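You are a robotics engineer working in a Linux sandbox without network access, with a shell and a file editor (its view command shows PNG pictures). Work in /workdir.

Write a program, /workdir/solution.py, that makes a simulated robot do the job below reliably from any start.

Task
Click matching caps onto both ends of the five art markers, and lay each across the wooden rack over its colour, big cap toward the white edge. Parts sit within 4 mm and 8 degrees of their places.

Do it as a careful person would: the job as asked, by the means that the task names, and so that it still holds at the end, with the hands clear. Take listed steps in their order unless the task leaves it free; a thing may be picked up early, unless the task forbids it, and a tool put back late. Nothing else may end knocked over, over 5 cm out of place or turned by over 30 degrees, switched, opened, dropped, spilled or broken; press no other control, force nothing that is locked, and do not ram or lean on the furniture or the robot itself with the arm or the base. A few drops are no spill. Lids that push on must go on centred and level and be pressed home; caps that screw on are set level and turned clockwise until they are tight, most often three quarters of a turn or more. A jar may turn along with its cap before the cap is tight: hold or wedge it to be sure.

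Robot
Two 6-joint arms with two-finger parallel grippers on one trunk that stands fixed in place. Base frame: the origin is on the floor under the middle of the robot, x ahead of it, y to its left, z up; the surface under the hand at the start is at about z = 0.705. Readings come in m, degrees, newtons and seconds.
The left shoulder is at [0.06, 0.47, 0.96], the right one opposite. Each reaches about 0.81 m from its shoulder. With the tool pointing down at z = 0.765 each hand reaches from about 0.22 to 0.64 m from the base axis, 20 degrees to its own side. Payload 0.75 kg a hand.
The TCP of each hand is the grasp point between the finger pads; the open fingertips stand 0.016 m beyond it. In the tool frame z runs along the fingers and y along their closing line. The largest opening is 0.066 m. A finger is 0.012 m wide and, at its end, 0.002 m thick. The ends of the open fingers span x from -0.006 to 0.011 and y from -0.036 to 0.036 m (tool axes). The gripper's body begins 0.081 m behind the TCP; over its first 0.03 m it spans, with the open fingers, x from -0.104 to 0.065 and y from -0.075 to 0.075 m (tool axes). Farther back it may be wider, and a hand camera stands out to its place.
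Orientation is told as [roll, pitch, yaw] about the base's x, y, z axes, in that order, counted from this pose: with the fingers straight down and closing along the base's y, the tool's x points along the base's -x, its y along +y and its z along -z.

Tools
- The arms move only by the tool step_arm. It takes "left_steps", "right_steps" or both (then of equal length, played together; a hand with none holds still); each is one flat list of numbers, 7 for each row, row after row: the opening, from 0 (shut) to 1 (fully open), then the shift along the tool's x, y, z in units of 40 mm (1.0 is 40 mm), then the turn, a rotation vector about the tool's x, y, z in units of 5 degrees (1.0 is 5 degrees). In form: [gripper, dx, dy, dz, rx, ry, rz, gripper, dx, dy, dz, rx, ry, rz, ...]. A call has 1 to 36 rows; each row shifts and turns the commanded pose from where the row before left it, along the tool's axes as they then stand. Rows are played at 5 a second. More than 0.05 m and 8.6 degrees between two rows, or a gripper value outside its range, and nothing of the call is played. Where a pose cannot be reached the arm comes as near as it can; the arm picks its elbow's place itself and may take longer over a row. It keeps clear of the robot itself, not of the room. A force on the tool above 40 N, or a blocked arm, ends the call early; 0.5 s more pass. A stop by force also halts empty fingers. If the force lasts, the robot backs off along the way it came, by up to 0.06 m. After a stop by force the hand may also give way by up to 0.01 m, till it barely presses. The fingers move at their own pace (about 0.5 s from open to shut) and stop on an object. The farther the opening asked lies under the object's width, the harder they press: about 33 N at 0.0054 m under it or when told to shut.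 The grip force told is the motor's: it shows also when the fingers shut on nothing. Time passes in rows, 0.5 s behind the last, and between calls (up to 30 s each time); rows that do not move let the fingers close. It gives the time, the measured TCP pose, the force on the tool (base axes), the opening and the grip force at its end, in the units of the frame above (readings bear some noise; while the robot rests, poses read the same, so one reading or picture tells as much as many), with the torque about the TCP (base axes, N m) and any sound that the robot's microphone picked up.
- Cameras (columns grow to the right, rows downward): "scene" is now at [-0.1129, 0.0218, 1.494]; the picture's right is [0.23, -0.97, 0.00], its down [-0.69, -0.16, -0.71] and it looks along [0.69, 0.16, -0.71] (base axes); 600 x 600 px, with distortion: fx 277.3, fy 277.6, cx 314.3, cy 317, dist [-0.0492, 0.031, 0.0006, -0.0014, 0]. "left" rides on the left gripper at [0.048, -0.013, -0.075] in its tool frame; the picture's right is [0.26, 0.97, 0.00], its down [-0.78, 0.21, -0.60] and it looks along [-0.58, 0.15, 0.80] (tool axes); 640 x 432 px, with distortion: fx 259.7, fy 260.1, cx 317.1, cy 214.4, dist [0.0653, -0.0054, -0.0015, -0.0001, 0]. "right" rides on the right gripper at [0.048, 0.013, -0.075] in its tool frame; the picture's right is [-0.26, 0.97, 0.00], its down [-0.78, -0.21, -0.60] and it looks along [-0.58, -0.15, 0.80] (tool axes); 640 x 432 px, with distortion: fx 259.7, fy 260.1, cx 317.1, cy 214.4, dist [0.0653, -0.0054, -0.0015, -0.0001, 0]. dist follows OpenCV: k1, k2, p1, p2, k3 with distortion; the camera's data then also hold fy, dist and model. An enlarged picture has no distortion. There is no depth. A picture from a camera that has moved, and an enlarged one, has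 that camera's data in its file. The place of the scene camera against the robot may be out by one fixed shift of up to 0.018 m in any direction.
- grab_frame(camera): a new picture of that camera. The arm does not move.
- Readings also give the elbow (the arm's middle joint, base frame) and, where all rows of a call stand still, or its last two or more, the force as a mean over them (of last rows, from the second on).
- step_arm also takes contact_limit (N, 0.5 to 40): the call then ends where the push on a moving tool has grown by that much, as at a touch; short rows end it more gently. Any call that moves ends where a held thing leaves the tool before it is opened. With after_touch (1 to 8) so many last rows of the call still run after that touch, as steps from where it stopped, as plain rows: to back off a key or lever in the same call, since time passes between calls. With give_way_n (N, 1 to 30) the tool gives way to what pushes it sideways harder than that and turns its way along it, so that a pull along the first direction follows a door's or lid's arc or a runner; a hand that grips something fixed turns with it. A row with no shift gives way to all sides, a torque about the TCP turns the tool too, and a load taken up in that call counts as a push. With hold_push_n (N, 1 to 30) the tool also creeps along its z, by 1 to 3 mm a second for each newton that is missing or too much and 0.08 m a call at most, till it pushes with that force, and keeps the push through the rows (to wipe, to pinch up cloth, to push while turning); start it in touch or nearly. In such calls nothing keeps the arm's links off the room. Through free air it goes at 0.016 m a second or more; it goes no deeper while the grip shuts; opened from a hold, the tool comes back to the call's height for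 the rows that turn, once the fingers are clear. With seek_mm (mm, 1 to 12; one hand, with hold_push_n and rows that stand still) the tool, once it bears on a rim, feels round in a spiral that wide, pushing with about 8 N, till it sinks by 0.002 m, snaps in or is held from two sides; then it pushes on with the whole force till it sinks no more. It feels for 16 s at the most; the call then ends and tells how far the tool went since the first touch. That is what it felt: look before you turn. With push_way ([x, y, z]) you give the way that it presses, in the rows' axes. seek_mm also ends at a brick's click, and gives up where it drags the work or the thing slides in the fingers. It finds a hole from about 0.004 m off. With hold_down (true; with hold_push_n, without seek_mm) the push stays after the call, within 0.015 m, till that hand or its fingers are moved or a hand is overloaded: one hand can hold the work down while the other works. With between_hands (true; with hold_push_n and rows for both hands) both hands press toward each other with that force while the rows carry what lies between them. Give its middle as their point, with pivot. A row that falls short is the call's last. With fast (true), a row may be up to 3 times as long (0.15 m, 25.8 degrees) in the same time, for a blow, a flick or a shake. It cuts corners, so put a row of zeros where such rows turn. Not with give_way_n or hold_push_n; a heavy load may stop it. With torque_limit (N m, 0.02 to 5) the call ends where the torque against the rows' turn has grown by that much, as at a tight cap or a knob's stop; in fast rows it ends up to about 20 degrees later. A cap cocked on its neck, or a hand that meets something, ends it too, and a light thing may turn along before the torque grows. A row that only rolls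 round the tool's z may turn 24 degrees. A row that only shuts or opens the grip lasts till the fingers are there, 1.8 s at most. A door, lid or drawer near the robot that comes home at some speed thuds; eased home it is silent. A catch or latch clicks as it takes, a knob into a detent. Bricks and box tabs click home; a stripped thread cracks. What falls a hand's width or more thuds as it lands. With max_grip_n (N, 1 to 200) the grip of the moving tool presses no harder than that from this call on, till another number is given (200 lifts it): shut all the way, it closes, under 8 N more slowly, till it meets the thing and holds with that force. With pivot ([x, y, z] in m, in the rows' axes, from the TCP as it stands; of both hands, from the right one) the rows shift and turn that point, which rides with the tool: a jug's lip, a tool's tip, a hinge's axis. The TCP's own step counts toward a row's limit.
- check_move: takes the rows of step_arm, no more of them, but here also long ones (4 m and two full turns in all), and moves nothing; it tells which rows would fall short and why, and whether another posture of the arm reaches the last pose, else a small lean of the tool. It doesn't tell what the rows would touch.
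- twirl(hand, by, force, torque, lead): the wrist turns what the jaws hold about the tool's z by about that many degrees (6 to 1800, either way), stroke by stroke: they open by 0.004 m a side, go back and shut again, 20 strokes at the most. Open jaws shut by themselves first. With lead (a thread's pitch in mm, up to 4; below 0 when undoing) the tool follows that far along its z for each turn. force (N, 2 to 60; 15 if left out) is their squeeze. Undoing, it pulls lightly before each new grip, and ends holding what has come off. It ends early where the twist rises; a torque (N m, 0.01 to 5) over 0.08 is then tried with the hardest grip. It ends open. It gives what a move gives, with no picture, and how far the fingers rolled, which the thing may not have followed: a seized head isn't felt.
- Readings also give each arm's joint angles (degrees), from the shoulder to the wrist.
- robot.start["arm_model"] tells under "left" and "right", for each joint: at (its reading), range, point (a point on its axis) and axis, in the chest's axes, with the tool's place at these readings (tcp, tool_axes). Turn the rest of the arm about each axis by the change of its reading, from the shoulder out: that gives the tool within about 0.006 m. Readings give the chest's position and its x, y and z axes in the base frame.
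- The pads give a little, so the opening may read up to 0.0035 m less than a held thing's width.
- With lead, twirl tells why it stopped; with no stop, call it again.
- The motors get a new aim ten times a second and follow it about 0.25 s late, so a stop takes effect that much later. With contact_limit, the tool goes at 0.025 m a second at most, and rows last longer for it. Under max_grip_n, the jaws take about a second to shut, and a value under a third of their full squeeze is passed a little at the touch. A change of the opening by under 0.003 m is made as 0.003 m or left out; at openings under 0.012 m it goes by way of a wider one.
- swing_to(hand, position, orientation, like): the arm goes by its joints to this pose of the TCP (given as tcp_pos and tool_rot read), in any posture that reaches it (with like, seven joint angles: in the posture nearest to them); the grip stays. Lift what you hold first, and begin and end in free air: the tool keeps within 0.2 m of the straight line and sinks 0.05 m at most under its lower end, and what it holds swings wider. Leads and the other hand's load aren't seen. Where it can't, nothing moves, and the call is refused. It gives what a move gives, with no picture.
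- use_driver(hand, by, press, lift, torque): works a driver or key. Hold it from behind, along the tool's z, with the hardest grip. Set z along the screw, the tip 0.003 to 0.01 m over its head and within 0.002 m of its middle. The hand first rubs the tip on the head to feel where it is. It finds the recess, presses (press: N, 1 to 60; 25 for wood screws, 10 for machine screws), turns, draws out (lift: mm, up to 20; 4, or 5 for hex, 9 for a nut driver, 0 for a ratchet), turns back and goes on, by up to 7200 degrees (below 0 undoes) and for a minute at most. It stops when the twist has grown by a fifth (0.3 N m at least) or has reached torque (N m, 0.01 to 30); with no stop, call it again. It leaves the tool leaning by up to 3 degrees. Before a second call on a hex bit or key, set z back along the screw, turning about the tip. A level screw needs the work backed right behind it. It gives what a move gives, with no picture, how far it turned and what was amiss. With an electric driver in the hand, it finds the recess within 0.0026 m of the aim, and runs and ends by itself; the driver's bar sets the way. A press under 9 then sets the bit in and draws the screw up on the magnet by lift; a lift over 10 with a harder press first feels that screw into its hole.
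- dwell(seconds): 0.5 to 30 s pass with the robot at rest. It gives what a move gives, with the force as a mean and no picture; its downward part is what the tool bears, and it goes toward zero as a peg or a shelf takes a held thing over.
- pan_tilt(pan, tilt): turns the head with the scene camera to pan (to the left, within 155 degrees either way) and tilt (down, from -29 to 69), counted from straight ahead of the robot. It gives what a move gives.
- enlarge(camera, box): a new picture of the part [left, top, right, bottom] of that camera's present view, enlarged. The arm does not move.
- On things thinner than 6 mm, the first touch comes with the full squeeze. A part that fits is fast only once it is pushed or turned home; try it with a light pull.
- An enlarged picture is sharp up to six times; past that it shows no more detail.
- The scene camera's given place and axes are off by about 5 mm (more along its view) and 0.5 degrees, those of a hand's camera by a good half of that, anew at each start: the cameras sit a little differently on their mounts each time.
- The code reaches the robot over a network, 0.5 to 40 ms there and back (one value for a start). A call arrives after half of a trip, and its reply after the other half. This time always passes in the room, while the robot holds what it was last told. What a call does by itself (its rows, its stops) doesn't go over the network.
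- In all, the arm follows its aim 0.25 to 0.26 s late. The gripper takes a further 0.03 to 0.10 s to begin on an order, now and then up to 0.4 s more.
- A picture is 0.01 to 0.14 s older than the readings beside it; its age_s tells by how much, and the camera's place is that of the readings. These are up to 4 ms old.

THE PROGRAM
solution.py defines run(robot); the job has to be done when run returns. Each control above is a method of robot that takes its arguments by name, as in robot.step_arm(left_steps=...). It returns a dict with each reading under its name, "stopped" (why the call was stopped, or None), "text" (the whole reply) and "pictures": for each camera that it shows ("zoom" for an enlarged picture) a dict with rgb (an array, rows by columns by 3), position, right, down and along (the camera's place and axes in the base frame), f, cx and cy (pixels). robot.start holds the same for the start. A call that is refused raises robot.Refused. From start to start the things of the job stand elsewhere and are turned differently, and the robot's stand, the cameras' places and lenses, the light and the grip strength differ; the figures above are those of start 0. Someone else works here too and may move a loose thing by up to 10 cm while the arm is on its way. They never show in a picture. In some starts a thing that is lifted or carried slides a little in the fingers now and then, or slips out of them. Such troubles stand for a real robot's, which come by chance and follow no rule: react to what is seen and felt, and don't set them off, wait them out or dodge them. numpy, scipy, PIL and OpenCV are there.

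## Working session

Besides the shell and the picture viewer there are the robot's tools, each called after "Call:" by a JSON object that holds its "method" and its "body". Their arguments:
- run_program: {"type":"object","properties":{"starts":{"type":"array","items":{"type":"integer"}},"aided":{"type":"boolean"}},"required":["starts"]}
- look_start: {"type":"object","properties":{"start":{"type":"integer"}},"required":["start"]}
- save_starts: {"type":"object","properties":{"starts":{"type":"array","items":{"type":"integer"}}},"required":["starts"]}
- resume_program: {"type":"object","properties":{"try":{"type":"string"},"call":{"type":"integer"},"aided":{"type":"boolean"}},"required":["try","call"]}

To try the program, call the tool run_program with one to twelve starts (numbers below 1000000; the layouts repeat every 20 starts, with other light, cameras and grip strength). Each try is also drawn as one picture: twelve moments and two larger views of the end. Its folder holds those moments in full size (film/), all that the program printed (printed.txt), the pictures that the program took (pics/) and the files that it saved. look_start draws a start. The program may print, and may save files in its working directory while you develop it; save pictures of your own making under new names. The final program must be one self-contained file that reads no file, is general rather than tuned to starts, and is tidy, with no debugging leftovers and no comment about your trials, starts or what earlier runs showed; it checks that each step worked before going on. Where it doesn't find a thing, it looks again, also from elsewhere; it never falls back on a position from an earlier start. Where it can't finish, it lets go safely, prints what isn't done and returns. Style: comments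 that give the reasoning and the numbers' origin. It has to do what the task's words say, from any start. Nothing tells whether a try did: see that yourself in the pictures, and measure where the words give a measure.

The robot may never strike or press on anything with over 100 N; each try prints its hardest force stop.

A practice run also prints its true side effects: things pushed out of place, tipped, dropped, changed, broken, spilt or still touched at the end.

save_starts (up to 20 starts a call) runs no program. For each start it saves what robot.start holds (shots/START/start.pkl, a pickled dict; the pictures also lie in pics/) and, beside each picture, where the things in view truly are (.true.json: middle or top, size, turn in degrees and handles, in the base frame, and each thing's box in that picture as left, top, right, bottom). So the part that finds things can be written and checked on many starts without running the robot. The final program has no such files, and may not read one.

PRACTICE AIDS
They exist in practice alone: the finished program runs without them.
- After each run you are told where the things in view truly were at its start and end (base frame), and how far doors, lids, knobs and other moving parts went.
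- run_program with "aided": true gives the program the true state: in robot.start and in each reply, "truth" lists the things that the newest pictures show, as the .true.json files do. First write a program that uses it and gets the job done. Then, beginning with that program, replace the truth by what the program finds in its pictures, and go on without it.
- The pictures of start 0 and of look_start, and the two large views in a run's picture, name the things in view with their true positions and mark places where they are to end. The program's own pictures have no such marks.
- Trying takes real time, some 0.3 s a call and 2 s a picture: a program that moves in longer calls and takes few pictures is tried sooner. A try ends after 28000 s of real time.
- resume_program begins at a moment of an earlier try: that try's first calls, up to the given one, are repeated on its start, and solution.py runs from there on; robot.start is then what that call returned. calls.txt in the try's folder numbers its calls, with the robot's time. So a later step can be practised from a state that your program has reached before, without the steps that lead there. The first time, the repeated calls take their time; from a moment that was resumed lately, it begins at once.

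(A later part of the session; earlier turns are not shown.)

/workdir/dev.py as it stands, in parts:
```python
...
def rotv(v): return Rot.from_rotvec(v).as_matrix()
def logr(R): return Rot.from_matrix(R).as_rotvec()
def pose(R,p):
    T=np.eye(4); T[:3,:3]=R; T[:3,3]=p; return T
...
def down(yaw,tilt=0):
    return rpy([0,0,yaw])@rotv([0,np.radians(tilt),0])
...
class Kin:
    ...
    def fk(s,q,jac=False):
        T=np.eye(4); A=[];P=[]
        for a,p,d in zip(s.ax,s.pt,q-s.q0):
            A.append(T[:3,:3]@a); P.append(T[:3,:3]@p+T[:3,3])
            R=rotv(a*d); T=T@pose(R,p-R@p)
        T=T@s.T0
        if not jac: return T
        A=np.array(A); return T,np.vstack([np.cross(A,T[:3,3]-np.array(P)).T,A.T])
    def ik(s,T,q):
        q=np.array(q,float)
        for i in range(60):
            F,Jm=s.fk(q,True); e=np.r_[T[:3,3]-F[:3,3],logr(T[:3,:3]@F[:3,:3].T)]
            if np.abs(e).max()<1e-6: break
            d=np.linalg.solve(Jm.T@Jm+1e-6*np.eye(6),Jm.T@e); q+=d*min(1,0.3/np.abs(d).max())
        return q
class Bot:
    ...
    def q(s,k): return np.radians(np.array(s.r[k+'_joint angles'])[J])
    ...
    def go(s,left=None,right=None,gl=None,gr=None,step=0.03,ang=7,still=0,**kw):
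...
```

```bash
cd /workdir; cat > solution.py <<'E'
import sys; sys.path.insert(0,'/workdir')
from dev import *
np.set_printoptions(precision=2,suppress=True,linewidth=250)
def run(robot):
    b=Bot(robot); K=b.kin['right']; out=open('out.txt','w')
    b.go(pose(down(0),[0.3,0.5,0.95]),pose(down(0),[0.42,-0.1,0.9]))
    T=pose(rotv([np.radians(45),0,0])@down(0),[0.42,0,0.82])
    b.r=robot.swing_to(hand='right',position=[0.42,0,0.82],orientation=[45,0,0]); b.cmd['right']=T
    qc=K.ik(T,b.q('right'))
    Q=lambda:K.ik(b.T('right'),b.q('right'))
    print('swing',np.degrees(qc),np.degrees(qc-Q()),b.r['clock'],file=out)
    b.go(gr=0.3); print('after',np.degrees(qc-Q()),file=out)
    for j in range(6):
        st=[0.1,0.25,0.15,0.15,0.15,0.15][j]; q0=Q(); qc0=qc.copy(); L=[]; O=[]
        for d in [1]*13+[-1]*20+[1]*7:
            qc[j]+=np.radians(d*st); b.go(right=K.fk(qc)); x=np.degrees(Q()-q0); L.append(x[j]); O.append(x)
        print(j,st,'lag0',np.degrees(qc0-q0),'\n',np.array(L),'\n others range',np.ptp(O,axis=0),file=out)
    out.close()
E
```

```text
(no output)
```

Call:
{"method": "run_program", "body": {"starts": [0], "aided": true}}

```text
start 0: the program ran to its end; ended at 181 s after 243 calls; force stops 0; side effects: none; picture: runs/007_start0/film.png
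truly, at the start (base frame, m): wooden marker rack middle [0.455, 0.094, 0.726], turned 7.0 degrees; red art marker middle [0.472, 0.295, 0.721], turned 92.0 degrees; yellow art marker middle [0.381, 0.29, 0.721], turned 101.0 degrees; green art marker middle [0.32, 0.275, 0.721], turned 93.0 degrees; blue art marker middle [0.529, 0.28, 0.721], turned 99.0 degrees; purple art marker middle [0.427, 0.27, 0.721], turned 97.0 degrees; big red art marker cap middle [0.42, -0.083, 0.722], turned 101.0 degrees; small red art marker cap middle [0.36, -0.191, 0.721], turned 105.0 degrees; big yellow art marker cap middle [0.314, -0.088, 0.722], turned 90.0 degrees; small yellow art marker cap middle [0.518, -0.195, 0.721], turned 82.0 degrees; big green art marker cap middle [0.523, -0.088, 0.722], turned 105.0 degrees; small green art marker cap middle [0.417, -0.2, 0.721], turned 86.0 degrees; big blue art marker cap middle [0.372, -0.102, 0.722], turned 111.0 degrees; small blue art marker cap middle [0.463, -0.185, 0.721], turned 100.0 degrees; big purple art marker cap middle [0.465, -0.098, 0.722], turned 86.0 degrees; small purple art marker cap middle [0.316, -0.197, 0.721], turned 90.0 degrees
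truly, at the end (base frame, m): wooden marker rack middle [0.455, 0.094, 0.726], turned 7.0 degrees; red art marker middle [0.472, 0.295, 0.721], turned 92.0 degrees; yellow art marker middle [0.381, 0.29, 0.721], turned 101.0 degrees; green art marker middle [0.32, 0.275, 0.721], turned 93.0 degrees; blue art marker middle [0.529, 0.28, 0.721], turned 99.0 degrees; purple art marker middle [0.427, 0.27, 0.721], turned 97.0 degrees; big red art marker cap middle [0.42, -0.083, 0.722], turned 101.0 degrees; small red art marker cap middle [0.36, -0.191, 0.721], turned 105.0 degrees; big yellow art marker cap middle [0.314, -0.088, 0.722], turned 90.0 degrees; small yellow art marker cap middle [0.518, -0.195, 0.721], turned 82.0 degrees; big green art marker cap middle [0.523, -0.088, 0.722], turned 105.0 degrees; small green art marker cap middle [0.417, -0.2, 0.721], turned 86.0 degrees; big blue art marker cap middle [0.372, -0.102, 0.722], turned 111.0 degrees; small blue art marker cap middle [0.463, -0.185, 0.721], turned 100.0 degrees; big purple art marker cap middle [0.465, -0.098, 0.722], turned 86.0 degrees; small purple art marker cap middle [0.316, -0.197, 0.721], turned 90.0 degrees
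```

```bash
cd /workdir; R=$(ls -d runs/*start0 | tail -1); cat $R/printed.txt $R/out.txt
```

```text
swing [42.37 42.62 84.07 61.61 36.47 -3.94] [-0.17 -0.2   0.25  1.11 -0.37 -0.96] 5.1
after [-0.12 -0.39 -0.29  0.4   0.1  -0.41]
0 0.1 lag0 [-0.12 -0.39 -0.29  0.4   0.1  -0.41] 
 [ 0.01  0.    0.07  0.11  0.22  0.25  0.47  0.53  0.57  0.67  0.77  0.86  1.    1.02  1.02  0.98  0.86  0.77  0.69  0.44  0.41  0.27  0.1   0.11  0.11 -0.06 -0.1  -0.14 -0.28 -0.3  -0.37 -0.49 -0.57 -0.59 -0.59 -0.53 -0.51 -0.51 -0.45 -0.19] 
 others range [1.62 0.37 0.39 1.23 0.31 1.3 ]
1 0.25 lag0 [ 0.07 -0.76 -0.34  0.26  0.04 -0.22] 
 [0.04 0.04 0.11 0.22 0.62 0.86 1.3  1.51 1.71 1.81 2.21 2.46 2.65 2.66 2.63 2.61 2.6  2.59 2.61 2.59 2.58 2.59 2.57 2.48 2.46 2.06 1.7  1.5  1.3  0.88 0.6  0.47 0.21 0.19 0.16 0.15 0.13 0.11 0.14 0.13] 
 others range [0.21 2.62 0.33 1.07 0.37 1.23]
2 0.15 lag0 [-0.05 -0.89 -0.55  0.04  0.08  0.26] 
 [ 0.09  0.08  0.19  0.25  0.36  0.5   0.54  0.73  0.78  0.92  0.94  1.14  1.47  1.46  1.54  1.47  1.44  1.39  1.37  1.02  0.98  0.99  0.66  0.57  0.29  0.31  0.27  0.27  0.21 -0.28 -0.4  -0.39 -0.5  -0.46 -0.61 -0.49 -0.48 -0.51 -0.52 -0.46] 
 others range [0.14 0.15 2.15 1.37 0.29 1.52]
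3 0.15 lag0 [-0.14 -0.99 -0.08  0.11  0.17  0.15] 
 [ 0.01  0.51  0.53  0.35  0.87  0.94  0.96  0.9   1.08  1.1   1.13  2.55  2.55  2.59  2.34  2.19  2.19  1.1   1.05  1.26  1.24  0.61  0.56  0.51  0.13  0.14  0.14 -0.19 -0.03 -0.34 -0.34 -0.35 -0.94 -0.98 -1.14 -1.2  -0.12 -0.09 -0.29 -0.23] 
 others range [0.09 0.09 0.96 3.79 0.42 1.03]
4 0.15 lag0 [-0.19 -0.94 -0.81  0.35  0.28  0.01] 
 [ 0.21  0.26  0.26  0.24  0.51  0.4   1.21  1.27  1.36  1.36  1.36  1.36  2.21  2.2   2.2   1.87  1.78  1.88  1.12  1.08  1.21  0.56  0.55  0.64  0.65  0.18  0.19  0.12 -0.14 -0.12 -0.1  -0.79 -0.74 -0.73 -0.73 -0.81 -0.8  -0.42 -0.51 -0.42] 
 others range [0.18 0.13 0.24 1.1  3.02 1.35]
5 0.15 lag0 [-0.2  -1.02 -0.71  0.3   0.7  -0.13] 
 [ 0.   -0.01  0.04  0.17 -0.06  1.04  0.97  1.02  1.35  1.35  1.14  1.47  1.52  1.58  1.58  1.43  1.46  1.17  1.23  1.21  0.32  0.32  0.32  0.17 -0.11 -0.12 -0.17 -0.21 -0.61 -0.63 -1.22 -1.37 -1.33 -1.16 -1.14 -1.07 -1.08 -0.94 -0.74 -0.78] 
 others range [0.1  0.06 0.2  0.82 0.64 2.95]
```

```bash
cd /workdir; cat > solution.py <<'E'
import sys; sys.path.insert(0,'/workdir')
from dev import *
np.set_printoptions(precision=2,suppress=True,linewidth=250)
def run(robot):
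    b=Bot(robot); K=b.kin['right']; out=open('out.txt','w'); rng=np.random.default_rng(1)
    b.go(pose(down(0),[0.3,0.5,0.95]),pose(down(0),[0.42,-0.1,0.9]))
    Q=lambda:K.ik(b.T('right'),b.q('right'))
    D=np.radians([0.15,1.1,0.45,0.15,0.25,0.2]); mid=np.zeros(6)
    tip=pose(np.eye(3),[0,0,0.01])
    for T0 in (pose(rotv([np.radians(45),0,0])@down(0),[0.42,0,0.82]),pose(down(-90),[0.45,-0.1,0.80])):
      b.go(right=T0)
      for strat in 'ABCD':
        EE=[]
        for trial in range(9):
            T=pose(rotv(rng.normal(0,0.03,3))@T0[:3,:3],T0[:3,3]+rng.normal(0,0.01,3)); errs=[]
            for it in range(7):
                q=Q(); qs=K.ik(T,q); dq=qs-q; qc=K.ik(b.cmd['right'],q); F,Jm=K.fk(q,True)
                e=np.r_[T[:3,3]-F[:3,3],logr(T[:3,:3]@F[:3,:3].T)]
                if it==0: new=qs+mid+D*np.clip(dq/np.radians(0.15),-1,1)
                elif strat=='A': new=qc+0.8*dq
                else:
                    if strat in 'CD':
                        W=np.r_[[1/0.0003]*3,[1/np.radians(0.7)]*3]; pen=1/np.radians([2,0.05 if abs(dq[1])<np.radians(0.35) else 2,1,2,2,2])
                        dq=np.linalg.solve((Jm*W[:,None]).T@(Jm*W[:,None])+np.diag(pen**2),(Jm*W[:,None]).T@(W*e))
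                    s=np.clip(dq/np.radians(0.1),-1,1)
                    if strat in 'BC': new=q+dq+mid+D*s
                    else:
                        lag=qc-q-mid
                        # keep the wind-up already there, add what is missing
                        new=qc+0.8*dq+np.where(np.abs(dq)>np.radians(0.06),np.sign(dq)*np.maximum(0,0.8*D-np.sign(dq)*lag),0)
                        if abs(dq[1])<np.radians(0.06): new[1]=q[1]+mid[1]+np.clip(lag[1],-0.6*D[1],0.6*D[1])
                b.go(right=K.fk(new),still=1)
                q2=Q(); mv=q2-q; moved=np.abs(mv)>np.radians(0.3)
                mid+=moved*0.25*(new-q2-D*np.sign(mv)-mid)
                F=b.T('right'); errs.append([np.linalg.norm(T[:3,3]-F[:3,3])*1000,np.degrees(np.linalg.norm(logr(T[:3,:3]@F[:3,:3].T)))])
            EE.append(errs)
        EE=np.array(EE); print(strat,'median mm',np.median(EE[...,0],0),'max',EE[...,0].max(0),'best-so-far max',np.minimum.accumulate(EE[...,0],1).max(0),'deg',np.median(EE[...,1],0),'mid',np.degrees(mid),file=out)
    out.close()
E
```

```text
(no output)
```

Call:
{"method": "run_program", "body": {"starts": [0], "aided": true}}

```text
start 0: the program ran to its end; ended at 480 s after 507 calls; force stops 0; side effects: none; picture: runs/008_start0/film.png
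truly, at the start (base frame, m): wooden marker rack middle [0.455, 0.094, 0.726], turned 7.0 degrees; red art marker middle [0.472, 0.295, 0.721], turned 92.0 degrees; yellow art marker middle [0.381, 0.29, 0.721], turned 101.0 degrees; green art marker middle [0.32, 0.275, 0.721], turned 93.0 degrees; blue art marker middle [0.529, 0.28, 0.721], turned 99.0 degrees; purple art marker middle [0.427, 0.27, 0.721], turned 97.0 degrees; big red art marker cap middle [0.42, -0.083, 0.722], turned 101.0 degrees; small red art marker cap middle [0.36, -0.191, 0.721], turned 105.0 degrees; big yellow art marker cap middle [0.314, -0.088, 0.722], turned 90.0 degrees; small yellow art marker cap middle [0.518, -0.195, 0.721], turned 82.0 degrees; big green art marker cap middle [0.523, -0.088, 0.722], turned 105.0 degrees; small green art marker cap middle [0.417, -0.2, 0.721], turned 86.0 degrees; big blue art marker cap middle [0.372, -0.102, 0.722], turned 111.0 degrees; small blue art marker cap middle [0.463, -0.185, 0.721], turned 100.0 degrees; big purple art marker cap middle [0.465, -0.098, 0.722], turned 86.0 degrees; small purple art marker cap middle [0.316, -0.197, 0.721], turned 90.0 degrees
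truly, at the end (base frame, m): wooden marker rack middle [0.455, 0.094, 0.726], turned 7.0 degrees; red art marker middle [0.472, 0.295, 0.721], turned 92.0 degrees; yellow art marker middle [0.381, 0.29, 0.721], turned 101.0 degrees; green art marker middle [0.32, 0.275, 0.721], turned 93.0 degrees; blue art marker middle [0.529, 0.28, 0.721], turned 99.0 degrees; purple art marker middle [0.427, 0.27, 0.721], turned 97.0 degrees; big red art marker cap middle [0.42, -0.083, 0.722], turned 101.0 degrees; small red art marker cap middle [0.36, -0.191, 0.721], turned 105.0 degrees; big yellow art marker cap middle [0.314, -0.088, 0.722], turned 90.0 degrees; small yellow art marker cap middle [0.518, -0.195, 0.721], turned 82.0 degrees; big green art marker cap middle [0.523, -0.088, 0.722], turned 105.0 degrees; small green art marker cap middle [0.417, -0.2, 0.721], turned 86.0 degrees; big blue art marker cap middle [0.372, -0.102, 0.722], turned 111.0 degrees; small blue art marker cap middle [0.463, -0.185, 0.721], turned 100.0 degrees; big purple art marker cap middle [0.465, -0.098, 0.722], turned 86.0 degrees; small purple art marker cap middle [0.316, -0.197, 0.721], turned 90.0 degrees
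```

```bash
cd /workdir; R=$(ls -d runs/*start0 | tail -1); cat $R/printed.txt $R/out.txt
```

```text
A median mm [4.28 4.6  1.88 2.5  2.1  2.7  2.84] max [7.86 6.14 6.82 5.74 5.59 5.83 4.14] best-so-far max [7.86 6.14 6.14 5.67 4.07 3.51 2.84] deg [0.35 0.59 0.41 0.3  0.28 0.4  0.41] mid [ 0.02 -0.58  0.13  0.84  0.06 -0.64]
B median mm [2.26 1.43 1.52 1.03 1.06 1.37 0.87] max [4.87 3.14 3.28 2.25 2.95 1.77 2.66] best-so-far max [4.87 3.07 3.07 2.25 2.21 1.37 1.37] deg [0.27 0.2  0.34 0.29 0.24 0.22 0.24] mid [ 0.14 -0.63  0.09  0.73  0.05 -0.59]
C median mm [2.19 1.14 0.73 0.75 0.95 0.74 0.55] max [5.07 3.35 2.27 1.71 3.67 1.6  1.13] best-so-far max [5.07 3.35 2.27 0.79 0.79 0.79 0.79] deg [0.26 0.35 0.47 0.54 0.41 0.49 0.39] mid [ 0.1  -0.62  0.09  1.13  0.03 -0.81]
D median mm [3.28 1.8  1.06 1.48 1.33 1.48 0.97] max [4.07 4.85 1.56 2.83 4.49 4.79 4.04] best-so-far max [4.07 3.98 1.56 1.48 1.48 1.48 1.48] deg [0.34 0.35 0.49 0.42 0.33 0.53 0.43] mid [ 0.04 -0.83  0.36  1.32 -0.08 -1.14]
A median mm [3.78 2.33 1.6  1.5  1.52 2.63 2.68] max [4.17 3.49 2.65 3.05 3.93 4.64 4.98] best-so-far max [4.17 3.49 2.46 2.46 2.46 2.46 2.46] deg [0.57 0.25 0.21 0.18 0.25 0.32 0.37] mid [ 0.16 -0.82  0.58  0.33 -0.41 -0.08]
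B median mm [2.83 2.7  1.52 1.28 0.94 0.65 0.62] max [5.32 3.25 2.94 3.01 3.11 1.84 3.32] best-so-far max [5.32 3.25 2.83 2.83 2.83 1.84 1.84] deg [0.4  0.34 0.24 0.13 0.14 0.16 0.15] mid [ 0.07 -0.87  0.57  0.33 -0.57 -0.03]
C median mm [3.24 2.72 2.08 2.2  1.98 0.7  1.19] max [5.16 5.51 3.43 3.26 3.4  3.87 2.5 ] best-so-far max [5.16 5.16 3.43 3.26 3.26 3.26 2.5 ] deg [0.46 0.51 0.45 0.4  0.33 0.32 0.39] mid [ 0.05 -0.75  0.28  0.36 -0.35 -0.06]
D median mm [2.34 1.53 1.54 1.35 1.35 1.28 1.11] max [5.44 4.09 2.88 3.8  2.76 2.7  2.55] best-so-far max [5.44 2.72 2.52 2.52 2.52 2.14 1.4 ] deg [0.27 0.31 0.34 0.23 0.26 0.33 0.4 ] mid [ 0.13 -0.67  0.36  0.32 -0.38  0.15]
```

```bash
cd /workdir; ls; cat dev.py; cat solution.py
```

```text
__pycache__
an1.py
an2.py
an3.py
an4.py
an5.py
an6.py
an7.py
armerr.pkl
ba.py
ba0.pkl
dev.py
m.png
m2.png
mont.py
pics
runs
shots
solution.py
start0
tab.py
vis.py
import numpy as np, pickle, cv2
from scipy.spatial.transform import Rotation as Rot
R0=np.diag([-1.,1.,-1.])
def rotv(v): return Rot.from_rotvec(v).as_matrix()
def logr(R): return Rot.from_matrix(R).as_rotvec()
def pose(R,p):
    T=np.eye(4); T[:3,:3]=R; T[:3,3]=p; return T
def inv(T): return pose(T[:3,:3].T,-T[:3,:3].T@T[:3,3])
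def rpy(r): return Rot.from_euler('xyz',r,degrees=True).as_matrix()@R0
def read_pose(r,s): return pose(rpy(r[s+'_tool_rot']),r[s+'_tcp_pos'])
def down(yaw,tilt=0):
    return rpy([0,0,yaw])@rotv([0,np.radians(tilt),0])
J=[0,1,3,4,5,6]
class Kin:
    def __init__(s,start,side):
        m=start['arm_model'][side]; c=np.array(start['chest position'])
        s.q0=np.radians(np.array(m['at'])[J]); s.pt=np.array(m['point'])[J]+c
        s.ax=np.array(m['axis'])[J]; s.ax/=np.linalg.norm(s.ax,axis=1)[:,None]
        u,_,vt=np.linalg.svd(np.array(m['tool_axes']).T)
        s.T0=pose(u@vt,np.array(m['tcp'])+c); s.rng=np.radians(np.array(m['range'])[J])
    def fk(s,q,jac=False):
        T=np.eye(4); A=[];P=[]
        for a,p,d in zip(s.ax,s.pt,q-s.q0):
            A.append(T[:3,:3]@a); P.append(T[:3,:3]@p+T[:3,3])
            R=rotv(a*d); T=T@pose(R,p-R@p)
        T=T@s.T0
        if not jac: return T
        A=np.array(A); return T,np.vstack([np.cross(A,T[:3,3]-np.array(P)).T,A.T])
    def ik(s,T,q):
        q=np.array(q,float)
        for i in range(60):
            F,Jm=s.fk(q,True); e=np.r_[T[:3,3]-F[:3,3],logr(T[:3,:3]@F[:3,:3].T)]
            if np.abs(e).max()<1e-6: break
            d=np.linalg.solve(Jm.T@Jm+1e-6*np.eye(6),Jm.T@e); q+=d*min(1,0.3/np.abs(d).max())
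        return q
class Bot:
    def __init__(s,robot):
        s.robot=robot; s.r=robot.start; s.log=[]
        s.cmd={k:read_pose(s.r,k) for k in('left','right')}; s.grip={'left':1.,'right':1.}
        s.kin={k:Kin(s.r,k) for k in s.cmd} if 'arm_model' in s.r else None
    def q(s,k): return np.radians(np.array(s.r[k+'_joint angles'])[J])
    def T(s,k): return read_pose(s.r,k)
    def go(s,left=None,right=None,gl=None,gr=None,step=0.03,ang=7,still=0,**kw):
        tg={'left':left,'right':right}; g={'left':gl,'right':gr}
        act=[k for k in tg if tg[k] is not None or g[k] is not None]; n=1
        for k in act:
            if tg[k] is None: tg[k]=s.cmd[k]
            if g[k] is not None: s.grip[k]=g[k]
            n=max(n,int(np.ceil(np.linalg.norm(tg[k][:3,3]-s.cmd[k][:3,3])/step)),int(np.ceil(np.degrees(np.linalg.norm(logr(s.cmd[k][:3,:3].T@tg[k][:3,:3])))/ang)))
        rows={}
        for k in act:
            A=s.cmd[k]; w=logr(A[:3,:3].T@tg[k][:3,:3]); L=[]; P=A
            for i in range(1,n+1):
                B=pose(A[:3,:3]@rotv(w*i/n),A[:3,3]+(tg[k][:3,3]-A[:3,3])*i/n); D=inv(P)@B; P=B
                L.append([s.grip[k],*(D[:3,3]/0.04),*(np.degrees(logr(D[:3,:3]))/5)])
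            L+=[[s.grip[k],0,0,0,0,0,0]]*still
            rows[k]=L; s.cmd[k]=tg[k].copy()
        for i in range(0,n+still,36):
            s.r=s.robot.step_arm(**{k+'_steps':[float(x) for r in rows[k][i:i+36] for x in r] for k in act},**kw)
            if s.r['stopped']: print('STOP',s.r['stopped'])
        s.note('go'); return s.r
    def note(s,kind,**kw):
        s.log.append(dict(kind=kind,r={k:v for k,v in s.r.items() if k!='pictures'},cmd={k:v.copy() for k,v in s.cmd.items()},**kw))
    def snap(s,cam,box=None):
        r=s.robot.grab_frame(camera=cam) if box is None else s.robot.enlarge(camera=cam,box=[int(x) for x in box])
        p=list(r['pictures'].values())[0]; s.note('pic',pic=p,cam=cam,truth=r.get('truth')); return p
    def save(s): pickle.dump(dict(start=s.robot.start,log=s.log),open('log.pkl','wb'))
import sys; sys.path.insert(0,'/workdir')
from dev import *
np.set_printoptions(precision=2,suppress=True,linewidth=250)
def run(robot):
    b=Bot(robot); K=b.kin['right']; out=open('out.txt','w'); rng=np.random.default_rng(1)
    b.go(pose(down(0),[0.3,0.5,0.95]),pose(down(0),[0.42,-0.1,0.9]))
    Q=lambda:K.ik(b.T('right'),b.q('right'))
    D=np.radians([0.15,1.1,0.45,0.15,0.25,0.2]); mid=np.zeros(6)
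    tip=pose(np.eye(3),[0,0,0.01])
    for T0 in (pose(rotv([np.radians(45),0,0])@down(0),[0.42,0,0.82]),pose(down(-90),[0.45,-0.1,0.80])):
      b.go(right=T0)
      for strat in 'ABCD':
        EE=[]
        for trial in range(9):
            T=pose(rotv(rng.normal(0,0.03,3))@T0[:3,:3],T0[:3,3]+rng.normal(0,0.01,3)); errs=[]
            for it in range(7):
                q=Q(); qs=K.ik(T,q); dq=qs-q; qc=K.ik(b.cmd['right'],q); F,Jm=K.fk(q,True)
                e=np.r_[T[:3,3]-F[:3,3],logr(T[:3,:3]@F[:3,:3].T)]
                if it==0: new=qs+mid+D*np.clip(dq/np.radians(0.15),-1,1)
                elif strat=='A': new=qc+0.8*dq
                else:
                    if strat in 'CD':
                        W=np.r_[[1/0.0003]*3,[1/np.radians(0.7)]*3]; pen=1/np.radians([2,0.05 if abs(dq[1])<np.radians(0.35) else 2,1,2,2,2])
                        dq=np.linalg.solve((Jm*W[:,None]).T@(Jm*W[:,None])+np.diag(pen**2),(Jm*W[:,None]).T@(W*e))
                    s=np.clip(dq/np.radians(0.1),-1,1)
                    if strat in 'BC': new=q+dq+mid+D*s
                    else:
                        lag=qc-q-mid
                        # keep the wind-up already there, add what is missing
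                        new=qc+0.8*dq+np.where(np.abs(dq)>np.radians(0.06),np.sign(dq)*np.maximum(0,0.8*D-np.sign(dq)*lag),0)
                        if abs(dq[1])<np.radians(0.06): new[1]=q[1]+mid[1]+np.clip(lag[1],-0.6*D[1],0.6*D[1])
                b.go(right=K.fk(new),still=1)
                q2=Q(); mv=q2-q; moved=np.abs(mv)>np.radians(0.3)
                mid+=moved*0.25*(new-q2-D*np.sign(mv)-mid)
                F=b.T('right'); errs.append([np.linalg.norm(T[:3,3]-F[:3,3])*1000,np.degrees(np.linalg.norm(logr(T[:3,:3]@F[:3,:3].T)))])
            EE.append(errs)
        EE=np.array(EE); print(strat,'median mm',np.median(EE[...,0],0),'max',EE[...,0].max(0),'best-so-far max',np.minimum.accumulate(EE[...,0],1).max(0),'deg',np.median(EE[...,1],0),'mid',np.degrees(mid),file=out)
    out.close()
```

```bash
cd /workdir; cat vis.py; cat ba.py
```

```text
from dev import *
from scipy.ndimage import gaussian_filter1d
HUES={'red':2,'yellow':45,'green':138,'blue':222,'purple':274}
def apply(T,X): return X@T[:3,:3].T+T[:3,3]
def twist(x): return pose(rotv(x[3:6]),x[:3])
class View:
    def __init__(s,pic,white=None):
        rgb=pic['rgb']; s.f,s.c=pic['f'],np.array([pic['cx'],pic['cy']])
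        if 'dist' in pic:
            K=np.array([[s.f,0,s.c[0]],[0,pic['fy'],s.c[1]],[0,0,1]]); N=K.copy(); N[1,1]=s.f
            rgb=cv2.remap(rgb,*cv2.initUndistortRectifyMap(K,pic['dist'],None,N,rgb.shape[1::-1],cv2.CV_32FC1),cv2.INTER_CUBIC)
        u,_,vt=np.linalg.svd(np.c_[pic['right'],pic['down'],pic['along']]); s.T=pose(u@vt,pic['position'])
        s.raw=rgb; im=rgb.astype(np.float32); v=im.max(2)
        grey=im[(v>45)&(v<240)&(v-im.min(2)<0.3*v)]
        s.white=np.median(grey,0) if white is None else white
        s.im=cv2.GaussianBlur(im/s.white.astype(np.float32),(0,0),0.7); s.luma=s.im.mean(2)
        s.chroma=s.im.max(2)-s.im.min(2); s.hue=cv2.cvtColor(s.im,cv2.COLOR_RGB2HSV)[...,0]; s.maps={'luma':s.luma}
    def map(s,k):
        if k not in s.maps:
            off=np.abs((s.hue-HUES[k]+180)%360-180); lim=13 if k in('red','yellow') else 24
            s.maps[k]=(s.chroma*np.clip((lim+6-off)/8,0,1)).astype(np.float32)
        return s.maps[k]
    def px(s,X): return X[...,:2]/X[...,2:]*s.f+s.c
    def ray(s,uv): 
        d=np.concatenate([(np.asarray(uv)-s.c)/s.f,np.ones(np.shape(uv)[:-1]+(1,))],-1); return d/np.linalg.norm(d,axis=-1,keepdims=True)
def sample(img,uv):
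    uv=uv.astype(np.float32); return cv2.remap(img,uv[...,0],uv[...,1],cv2.INTER_LINEAR,borderMode=cv2.BORDER_REPLICATE)
# lathe profiles: (x0,r0,x1,r1,paint) mm
PROF={'big':[(-17.7,7.93,17.7,7.93,'c')],'small':[(-14.5,6.7,14.5,6.7,'c')],
 'marker':[(-68,.6,-62.5,1.3,'c'),(-62.5,2.2,-53,5,'g'),(-53,5,-45.3,5,'g'),(-45.3,7.5,-43,7.5,'w'),(-43.1,7.4,-31.4,7.4,'c'),(-31.4,7.5,31.4,7.5,'w'),(31.4,7.4,43.1,7.4,'c'),(43,7.5,45.3,7.5,'w'),(45.3,6,57,6,'g'),(57,6,67,3.6,'g'),(67,3,76,1.6,'c')]}
def lathe_edges(prof,eye,step=1.5):
    """rows: point(3), tangent(3), inward(3), kind ; eye in object frame (m)"""
    e=eye*1000; rho=np.hypot(e[1],e[2]); a0=np.arctan2(e[2],e[1]); out=[]
    def add(x,r,a,tan,inw,kind):
        x,r,a=np.broadcast_arrays(x,r,a); P=np.c_[x,r*np.cos(a),r*np.sin(a)]
        out.append(np.c_[P/1000,np.broadcast_to(tan,P.shape),np.broadcast_to(inw,P.shape),np.full(len(P),kind)])
    for i,(x0,r0,x1,r1,paint) in enumerate(prof):
        k=(r1-r0)/(x1-x0); c=(r0+k*(e[0]-x0))/rho
        if abs(c)>0.95: continue
        half=np.arccos(c); x=np.arange(x0+1,x1-0.9,step*(2 if paint=='w' else 1))
        for a in (a0+half,a0-half):
            if len(x): add(x,r0+k*(x-x0),a,[1,k*np.cos(a),k*np.sin(a)],[0,-np.cos(a),-np.sin(a)],{'c':0,'w':1,'g':2}[paint])
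        if paint!='c' or r0<5: continue
        for x,r,sg,nb in ((x0,r0,1,i-1),(x1,r1,-1,i+1)):
            free=not 0<=nb<len(prof)
            a=a0+(np.arange(half+.2,2*np.pi-half-.19,step/r) if free and (e[0]-x)*sg<0 else np.arange(-half+.25,half-.24,step/r))
            add(x,r,a,np.c_[0*a,-np.sin(a),np.cos(a)],[sg,0,0],0)
    return np.vstack(out)
def find_edges(v,T,E,colour,reach):
    """T object in camera. returns kept points, pixel found, normals, weights"""
    X=apply(T,E[:,:3]); ok=X[:,2]>0.02; E,X=E[ok],X[ok]; p=v.px(X)
    t=v.px(X+E[:,3:6]@T[:3,:3].T*1e-4)-p; t/=np.linalg.norm(t,axis=1,keepdims=True)+1e-12
    n=np.c_[-t[:,1],t[:,0]]; n*=np.sign(np.sum(n*(v.px(X+E[:,6:9]@T[:3,:3].T*1e-4)-p),1))[:,None]
    h,w=v.luma.shape; ok=(p>3).all(1)&(p<[w-4,h-4]).all(1); E,p,t,n=E[ok],p[ok],t[ok],n[ok]
    if not len(E): return E[:,:3],p,n,np.zeros(0),0
    d=np.arange(-reach-4,reach+4.01,0.5); uv=p[:,None]+d[None,:,None]*n[:,None]
    L=sum(sample(v.luma,uv+k*t[:,None]) for k in(-1,0,1))/3; C=sum(sample(v.map(colour),uv+k*t[:,None]) for k in(-1,0,1))/3
    kind=E[:,9:10]; F=np.where(kind==0,C,np.where(kind==1,L,-L)); G=gaussian_filter1d(F,1.5,axis=1,order=1)*2
    peak=(G>=np.roll(G,1,1))&(G>np.roll(G,-1,1))&(np.abs(d)<=reach)
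    i=np.argmax(G*peak*np.exp(-0.5*(d/reach)**2),1); r=np.arange(len(E)); i=np.clip(i,7,len(d)-8)
    a,b,c=G[r,i-1],G[r,i],G[r,i+1]; off=d[i]+0.25*(a-c)/np.minimum(a-2*b+c,-1e-6)
    rise=F[r,i+5]-F[r,i-5]; q=p+off[:,None]*n
    ok=peak[r,i]&(rise>0.15)&(np.minimum(L[r,i-7],L[r,i+7])>0.28)&(q>3).all(1)&(q<[w-4,h-4]).all(1)
    ok&=np.where(kind[:,0]==0,C[r,i-6]<0.5*C[r,i+6],np.maximum(C[r,i-5],C[r,i+5])<0.3)
    return E[ok,:3],q[ok],n[ok],np.where(kind[ok,0]==0,1,0.6),len(E)
def fit(items,place,x,sigma,reaches,noise=0.4):
    """items: (view, edges(eye), colour); place(x)-> list of object-in-camera poses."""
    x=np.array(x,float); x0=x.copy(); sigma=np.asarray(sigma,float)
    for reach in reaches:
        found=[find_edges(v,T,ed(inv(T)[:3,3]),col,reach) for (v,ed,col),T in zip(items,place(x))]
        def res(x): return np.concatenate([np.sum((it[0].px(apply(T,f[0]))-f[1])*f[2],1) for it,T,f in zip(items,place(x),found)])
        w0=np.concatenate([f[3] for f in found]); r=res(x)
        Jm=np.array([(res(x+1e-6*e)-r)/1e-6 for e in np.eye(len(x))]).T; dx=np.zeros(len(x))
        for sc in np.geomspace(max(reach/2,1),max(reach/8,0.6),6):
            w=w0/(1+((r+Jm@dx)/sc)**2)**2/(noise*3*sc)**2
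            H=Jm.T@(Jm*w[:,None])+np.diag(sigma**-2.); dx=-np.linalg.solve(H,Jm.T@(w*r)+(x-x0)/sigma**2)
        x+=dx
    r=res(x); good=np.split(np.abs(r)<1.0,np.cumsum([len(f[0]) for f in found])[:-1])
    return x,dict(cov=np.linalg.inv(H),hits=[int(g.sum()) for g in good],tried=[f[4] for f in found],rms=np.sqrt(np.mean(r[np.abs(r)<1.5]**2)) if len(r) else 9,found=found)
def lathe(kind): return lambda eye: lathe_edges(PROF[kind],eye)
def lying(c,yaw,z=None): return pose(rotv([0,0,yaw]),[c[0],c[1],c[2] if z is None else z])
def draw(v,items,Ts,info=None,s=2):
    im=cv2.resize(v.raw[...,::-1],None,fx=s,fy=s,interpolation=cv2.INTER_CUBIC).copy()
    for k,((vv,ed,col),T) in enumerate(zip(items,Ts)):
        if vv is not v: continue
        X=apply(T,ed(inv(T)[:3,3])[:,:3])
        for p in v.px(X[X[:,2]>0.02]):
            if np.abs(p).max()<5000: cv2.circle(im,tuple(np.round((p+.5)*s-.5).astype(int)),1,(255,255,0),-1)
        if info:
            for p in info['found'][k][1]: cv2.circle(im,tuple(np.round((p+.5)*s-.5).astype(int)),1,(0,0,255) if col!='red' else (0,255,255),-1)
    return im
from vis import *
import vis, scipy.sparse as sp, scipy.sparse.linalg as spl, sys
np.set_printoptions(precision=2,suppress=True,linewidth=200)
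SLOT={'red':64,'yellow':32,'green':0,'blue':-32,'purple':-64}
# rack frame: origin between rails on the patches' plane
RK=dict(px=22,py=12,rail=24.5,top=13,low=2.5,half=10.5)
def rack_edges(col):
    def f(eye):
        e=eye*1000; y0=SLOT[col]; out=[]
        def add(A,B,inw,grp,hide=True):
            A,B=np.array(A,float),np.array(B,float); n=int(np.linalg.norm(B-A)/2); P=A+(B-A)*((np.arange(n)+1)/(n+1))[:,None]
            if hide:
                top=P+(e-P)*((RK['top']-P[:,2])/(e[2]-P[:,2]))[:,None]; P=P[np.abs(top[:,0])<RK['rail']-1]
            else:
                b=e+(P-e)*(e[2]/(e[2]-P[:,2]))[:,None]; P=P[(np.abs(b[:,0])<RK['px']-1.5)&(np.abs(b[:,1]-y0)<RK['py']-1.5)]
            out.append(np.c_[P/1000,np.tile((B-A)/np.linalg.norm(B-A),(len(P),1)),np.tile(inw,(len(P),1)),np.zeros(len(P))])
        px,py=RK['px'],RK['py']
        for s in(1,-1):
            add([-px,y0+s*py,0],[px,y0+s*py,0],[0,-s,0],0); add([s*px,y0-py,0],[s*px,y0+py,0],[-s,0,0],1)
            sx=np.sign(e[0])
            add([sx*RK['rail'],y0,RK['low']],[sx*RK['rail'],y0+s*RK['half'],RK['top']],[0,-s*.707,.707],2,False)
        return np.vstack(out)
    return f
def group(kind,X):
    X=X*1000
    if kind=='rack':
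        if X[2]>0.01: return ('rack','V%d'%(X[2]>8.5)+('+' if X[0]>0 else '-'))
        return ('rack','end' if abs(abs(X[0])-RK['px'])<1e-3 else 'side')
    for i,(x0,r0,x1,r1,p) in enumerate(PROF[kind]):
        if x0+.5<X[0]<x1-.5: return (kind,'side%d%s'%(i,'' if r0==r1 else 'ab'[int(X[0]>(x0+x1)/2)]))
    return (kind,'ring%.1f'%X[0])
def inward(kind,X,g):
    if kind=='rack':
        if g[1][0]=='V': return np.array([0,0,1.])
        if g[1]=='end': return np.array([-np.sign(X[0]),0,0])
        y=(X[1]*1000+16)%32-16; return np.array([0,-np.sign(y),0])
    if g[1].startswith('ring'): return np.array([1.,0,0])
    return -np.array([0,X[1],X[2]])/np.hypot(X[1],X[2])
def load(runs):
    D=[pickle.load(open(f'runs/{r}/log.pkl','rb')) for r in runs]
    return D[0],[e for d in D for e in d['log'] if e['kind']=='pic']
def run(runs,dims=True,show=None,zmin=0):
    D,P=load(runs); tr={t['name']:t for t in D['start']['truth']}
    TH={}
    for c in HUES:
        for k in('big','small'):
            t=tr[f'{k} {c} art marker cap']; TH[k,c]=lying(t['centre'],np.radians(t['yaw']),0.714+(0.008 if k=='big' else 0.007))
        t=tr[f'{c} art marker']; TH['marker',c]=lying(t['centre'],np.radians(t['yaw']-5+180),0.7215)@pose(np.eye(3),[-0.0175,0,0])
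    t=tr['wooden marker rack']; TH['rack',None]=lying(t['centre'],np.radians(t['yaw']),0.724)@pose(np.eye(3),[-0.007,0,0])
    keys=list(TH); T0={k:v.copy() for k,v in TH.items()}
    parts=[(k,lathe(k[0]),k[1]) for k in keys[:-1]]+[(keys[-1],rack_edges(c),c) for c in HUES]
    V=[];C=[];PP=[]
    for e in P:
        v=View(e['pic']); G=read_pose(e['r'],e['cam']) if e['cam']!='scene' else pose(np.eye(3),[0.45,0,0.72])
        if e['cam']=='scene' and v.f<1000: continue
        items=[(v,ed,c) for k,ed,c in parts]
        cam=lambda x:pose(rotv(x[3:]),x[:3]+G[:3,3])@pose(np.eye(3),-G[:3,3])@v.T
        z=v.f/260 if e['cam']!='scene' else 1
        x,info=fit(items,lambda x:[inv(cam(x))@TH[k] for k,_,_ in parts],np.zeros(6),[.01]*3+([.04]*3 if e['cam']!='scene' else [.01]*3),[30*z,20*z,12*z,8,5,3])
        if sum(info['hits'])>100 and sum(info['hits'])>0.3*sum(len(f[0]) for f in info['found']): V.append(v); C.append(cam(x)); PP.append(e)
    groups={}
    for it,reach in enumerate([8,5,4,3,3]):
        rows=[];cols=[];vals=[];R=[];W=[];n=0; nc=6*len(V); no=6*len(keys); GG=[]
        for i,(v,Tc) in enumerate(zip(V,C)):
            for k,ed,c in parts:
                T=inv(Tc)@TH[k]; X,q,nn,w,_=find_edges(v,T,ed(inv(T)[:3,3]),c,reach)
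                if len(X)<3: continue
                Y=apply(T,X); r=np.sum((v.px(Y)-q)*nn,1)
                g=np.c_[nn*v.f/Y[:,2:],-np.sum(nn*Y[:,:2],1)*v.f/Y[:,2]**2]; go=g@T[:3,:3]
                Jc=-np.c_[g,np.cross(Y,g)]; Jo=np.c_[go,np.cross(X,go)]; j=keys.index(k)
                gs=[group(k[0],x) for x in X]; gi=[groups.setdefault(a,len(groups)) for a in gs]; Jd=np.array([a@inward(k[0],x,b) for a,x,b in zip(go,X,gs)])/1000
                m=len(X); rr=n+np.arange(m); n+=m; GG+=gi
                rows+=[np.repeat(rr,6),np.repeat(rr,6),rr]; cols+=[np.tile(6*i+np.arange(6),m),np.tile(nc+6*j+np.arange(6),m),nc+no+np.array(gi)]; vals+=[Jc.ravel(),Jo.ravel(),Jd]
                R.append(r); W.append(w*(1 if v.f>400 else 0.3))
        A=sp.csr_matrix((np.concatenate(vals),(np.concatenate(rows),np.concatenate(cols))),shape=(n,nc+no+len(groups))); R=np.concatenate(R); W=np.concatenate(W)
        sig=np.r_[np.full(nc,0.05),np.concatenate([[3e-4,3e-4,1e-5,1e-6,1e-6,5e-3] if k[0] in('big','small') else ([.01,.01,1e-4,1e-6,1e-6,.1] if k[0]=='marker' else [.01,.001,.003,1e-5,1e-5,.01]) for k in keys]),np.full(len(groups),1.0 if dims else 1e-6)]
        pri=np.r_[np.zeros(nc),np.concatenate([np.r_[(inv(T0[k])@TH[k])[:3,3],logr((inv(T0[k])@TH[k])[:3,:3])] for k in keys]),np.zeros(len(groups))]
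        dx=np.zeros(A.shape[1])
        for sc in (3,2,1,1,.7,.7):
            w=W/(1+((R+A@dx)/sc)**2)**2; H=(A.T@sp.diags(w)@A).toarray()+np.diag(sig**-2.); dx=-np.linalg.solve(H,A.T@(w*R)+pri/sig**2)
        for i in range(len(V)): C[i]=C[i]@twist(dx[6*i:6*i+6])
        for j,k in enumerate(keys): TH[k]=TH[k]@twist(dx[nc+6*j:nc+6*j+6])
    res=R+A@dx; print('rms',np.sqrt(np.mean(res[np.abs(res)<1.5]**2)),np.mean(np.abs(res)<1),len(V),'views'); GG=np.array(GG); cov=np.linalg.inv(H)
    if dims:
        for g,i in sorted(groups.items()): print(g,'%.2f +-%.2f n=%d'%(dx[nc+no+i],np.sqrt(cov[nc+no+i,nc+no+i]),(GG==i).sum()),end='; ')
        print()
        for k in keys:
            if k[0] in('marker','rack'): d=inv(T0[k])@TH[k]; print(k,d[:3,3]*1000,np.degrees(logr(d[:3,:3])))
    return D,PP,V,C,TH,parts,np.sqrt(np.diag(cov))[:nc].reshape(-1,6)
if __name__=='__main__':
    D,PP,V,C,TH,parts,_=run(['005_start0','006_start0'])
    pickle.dump((V,C,TH),open('ba0.pkl','wb'))
```

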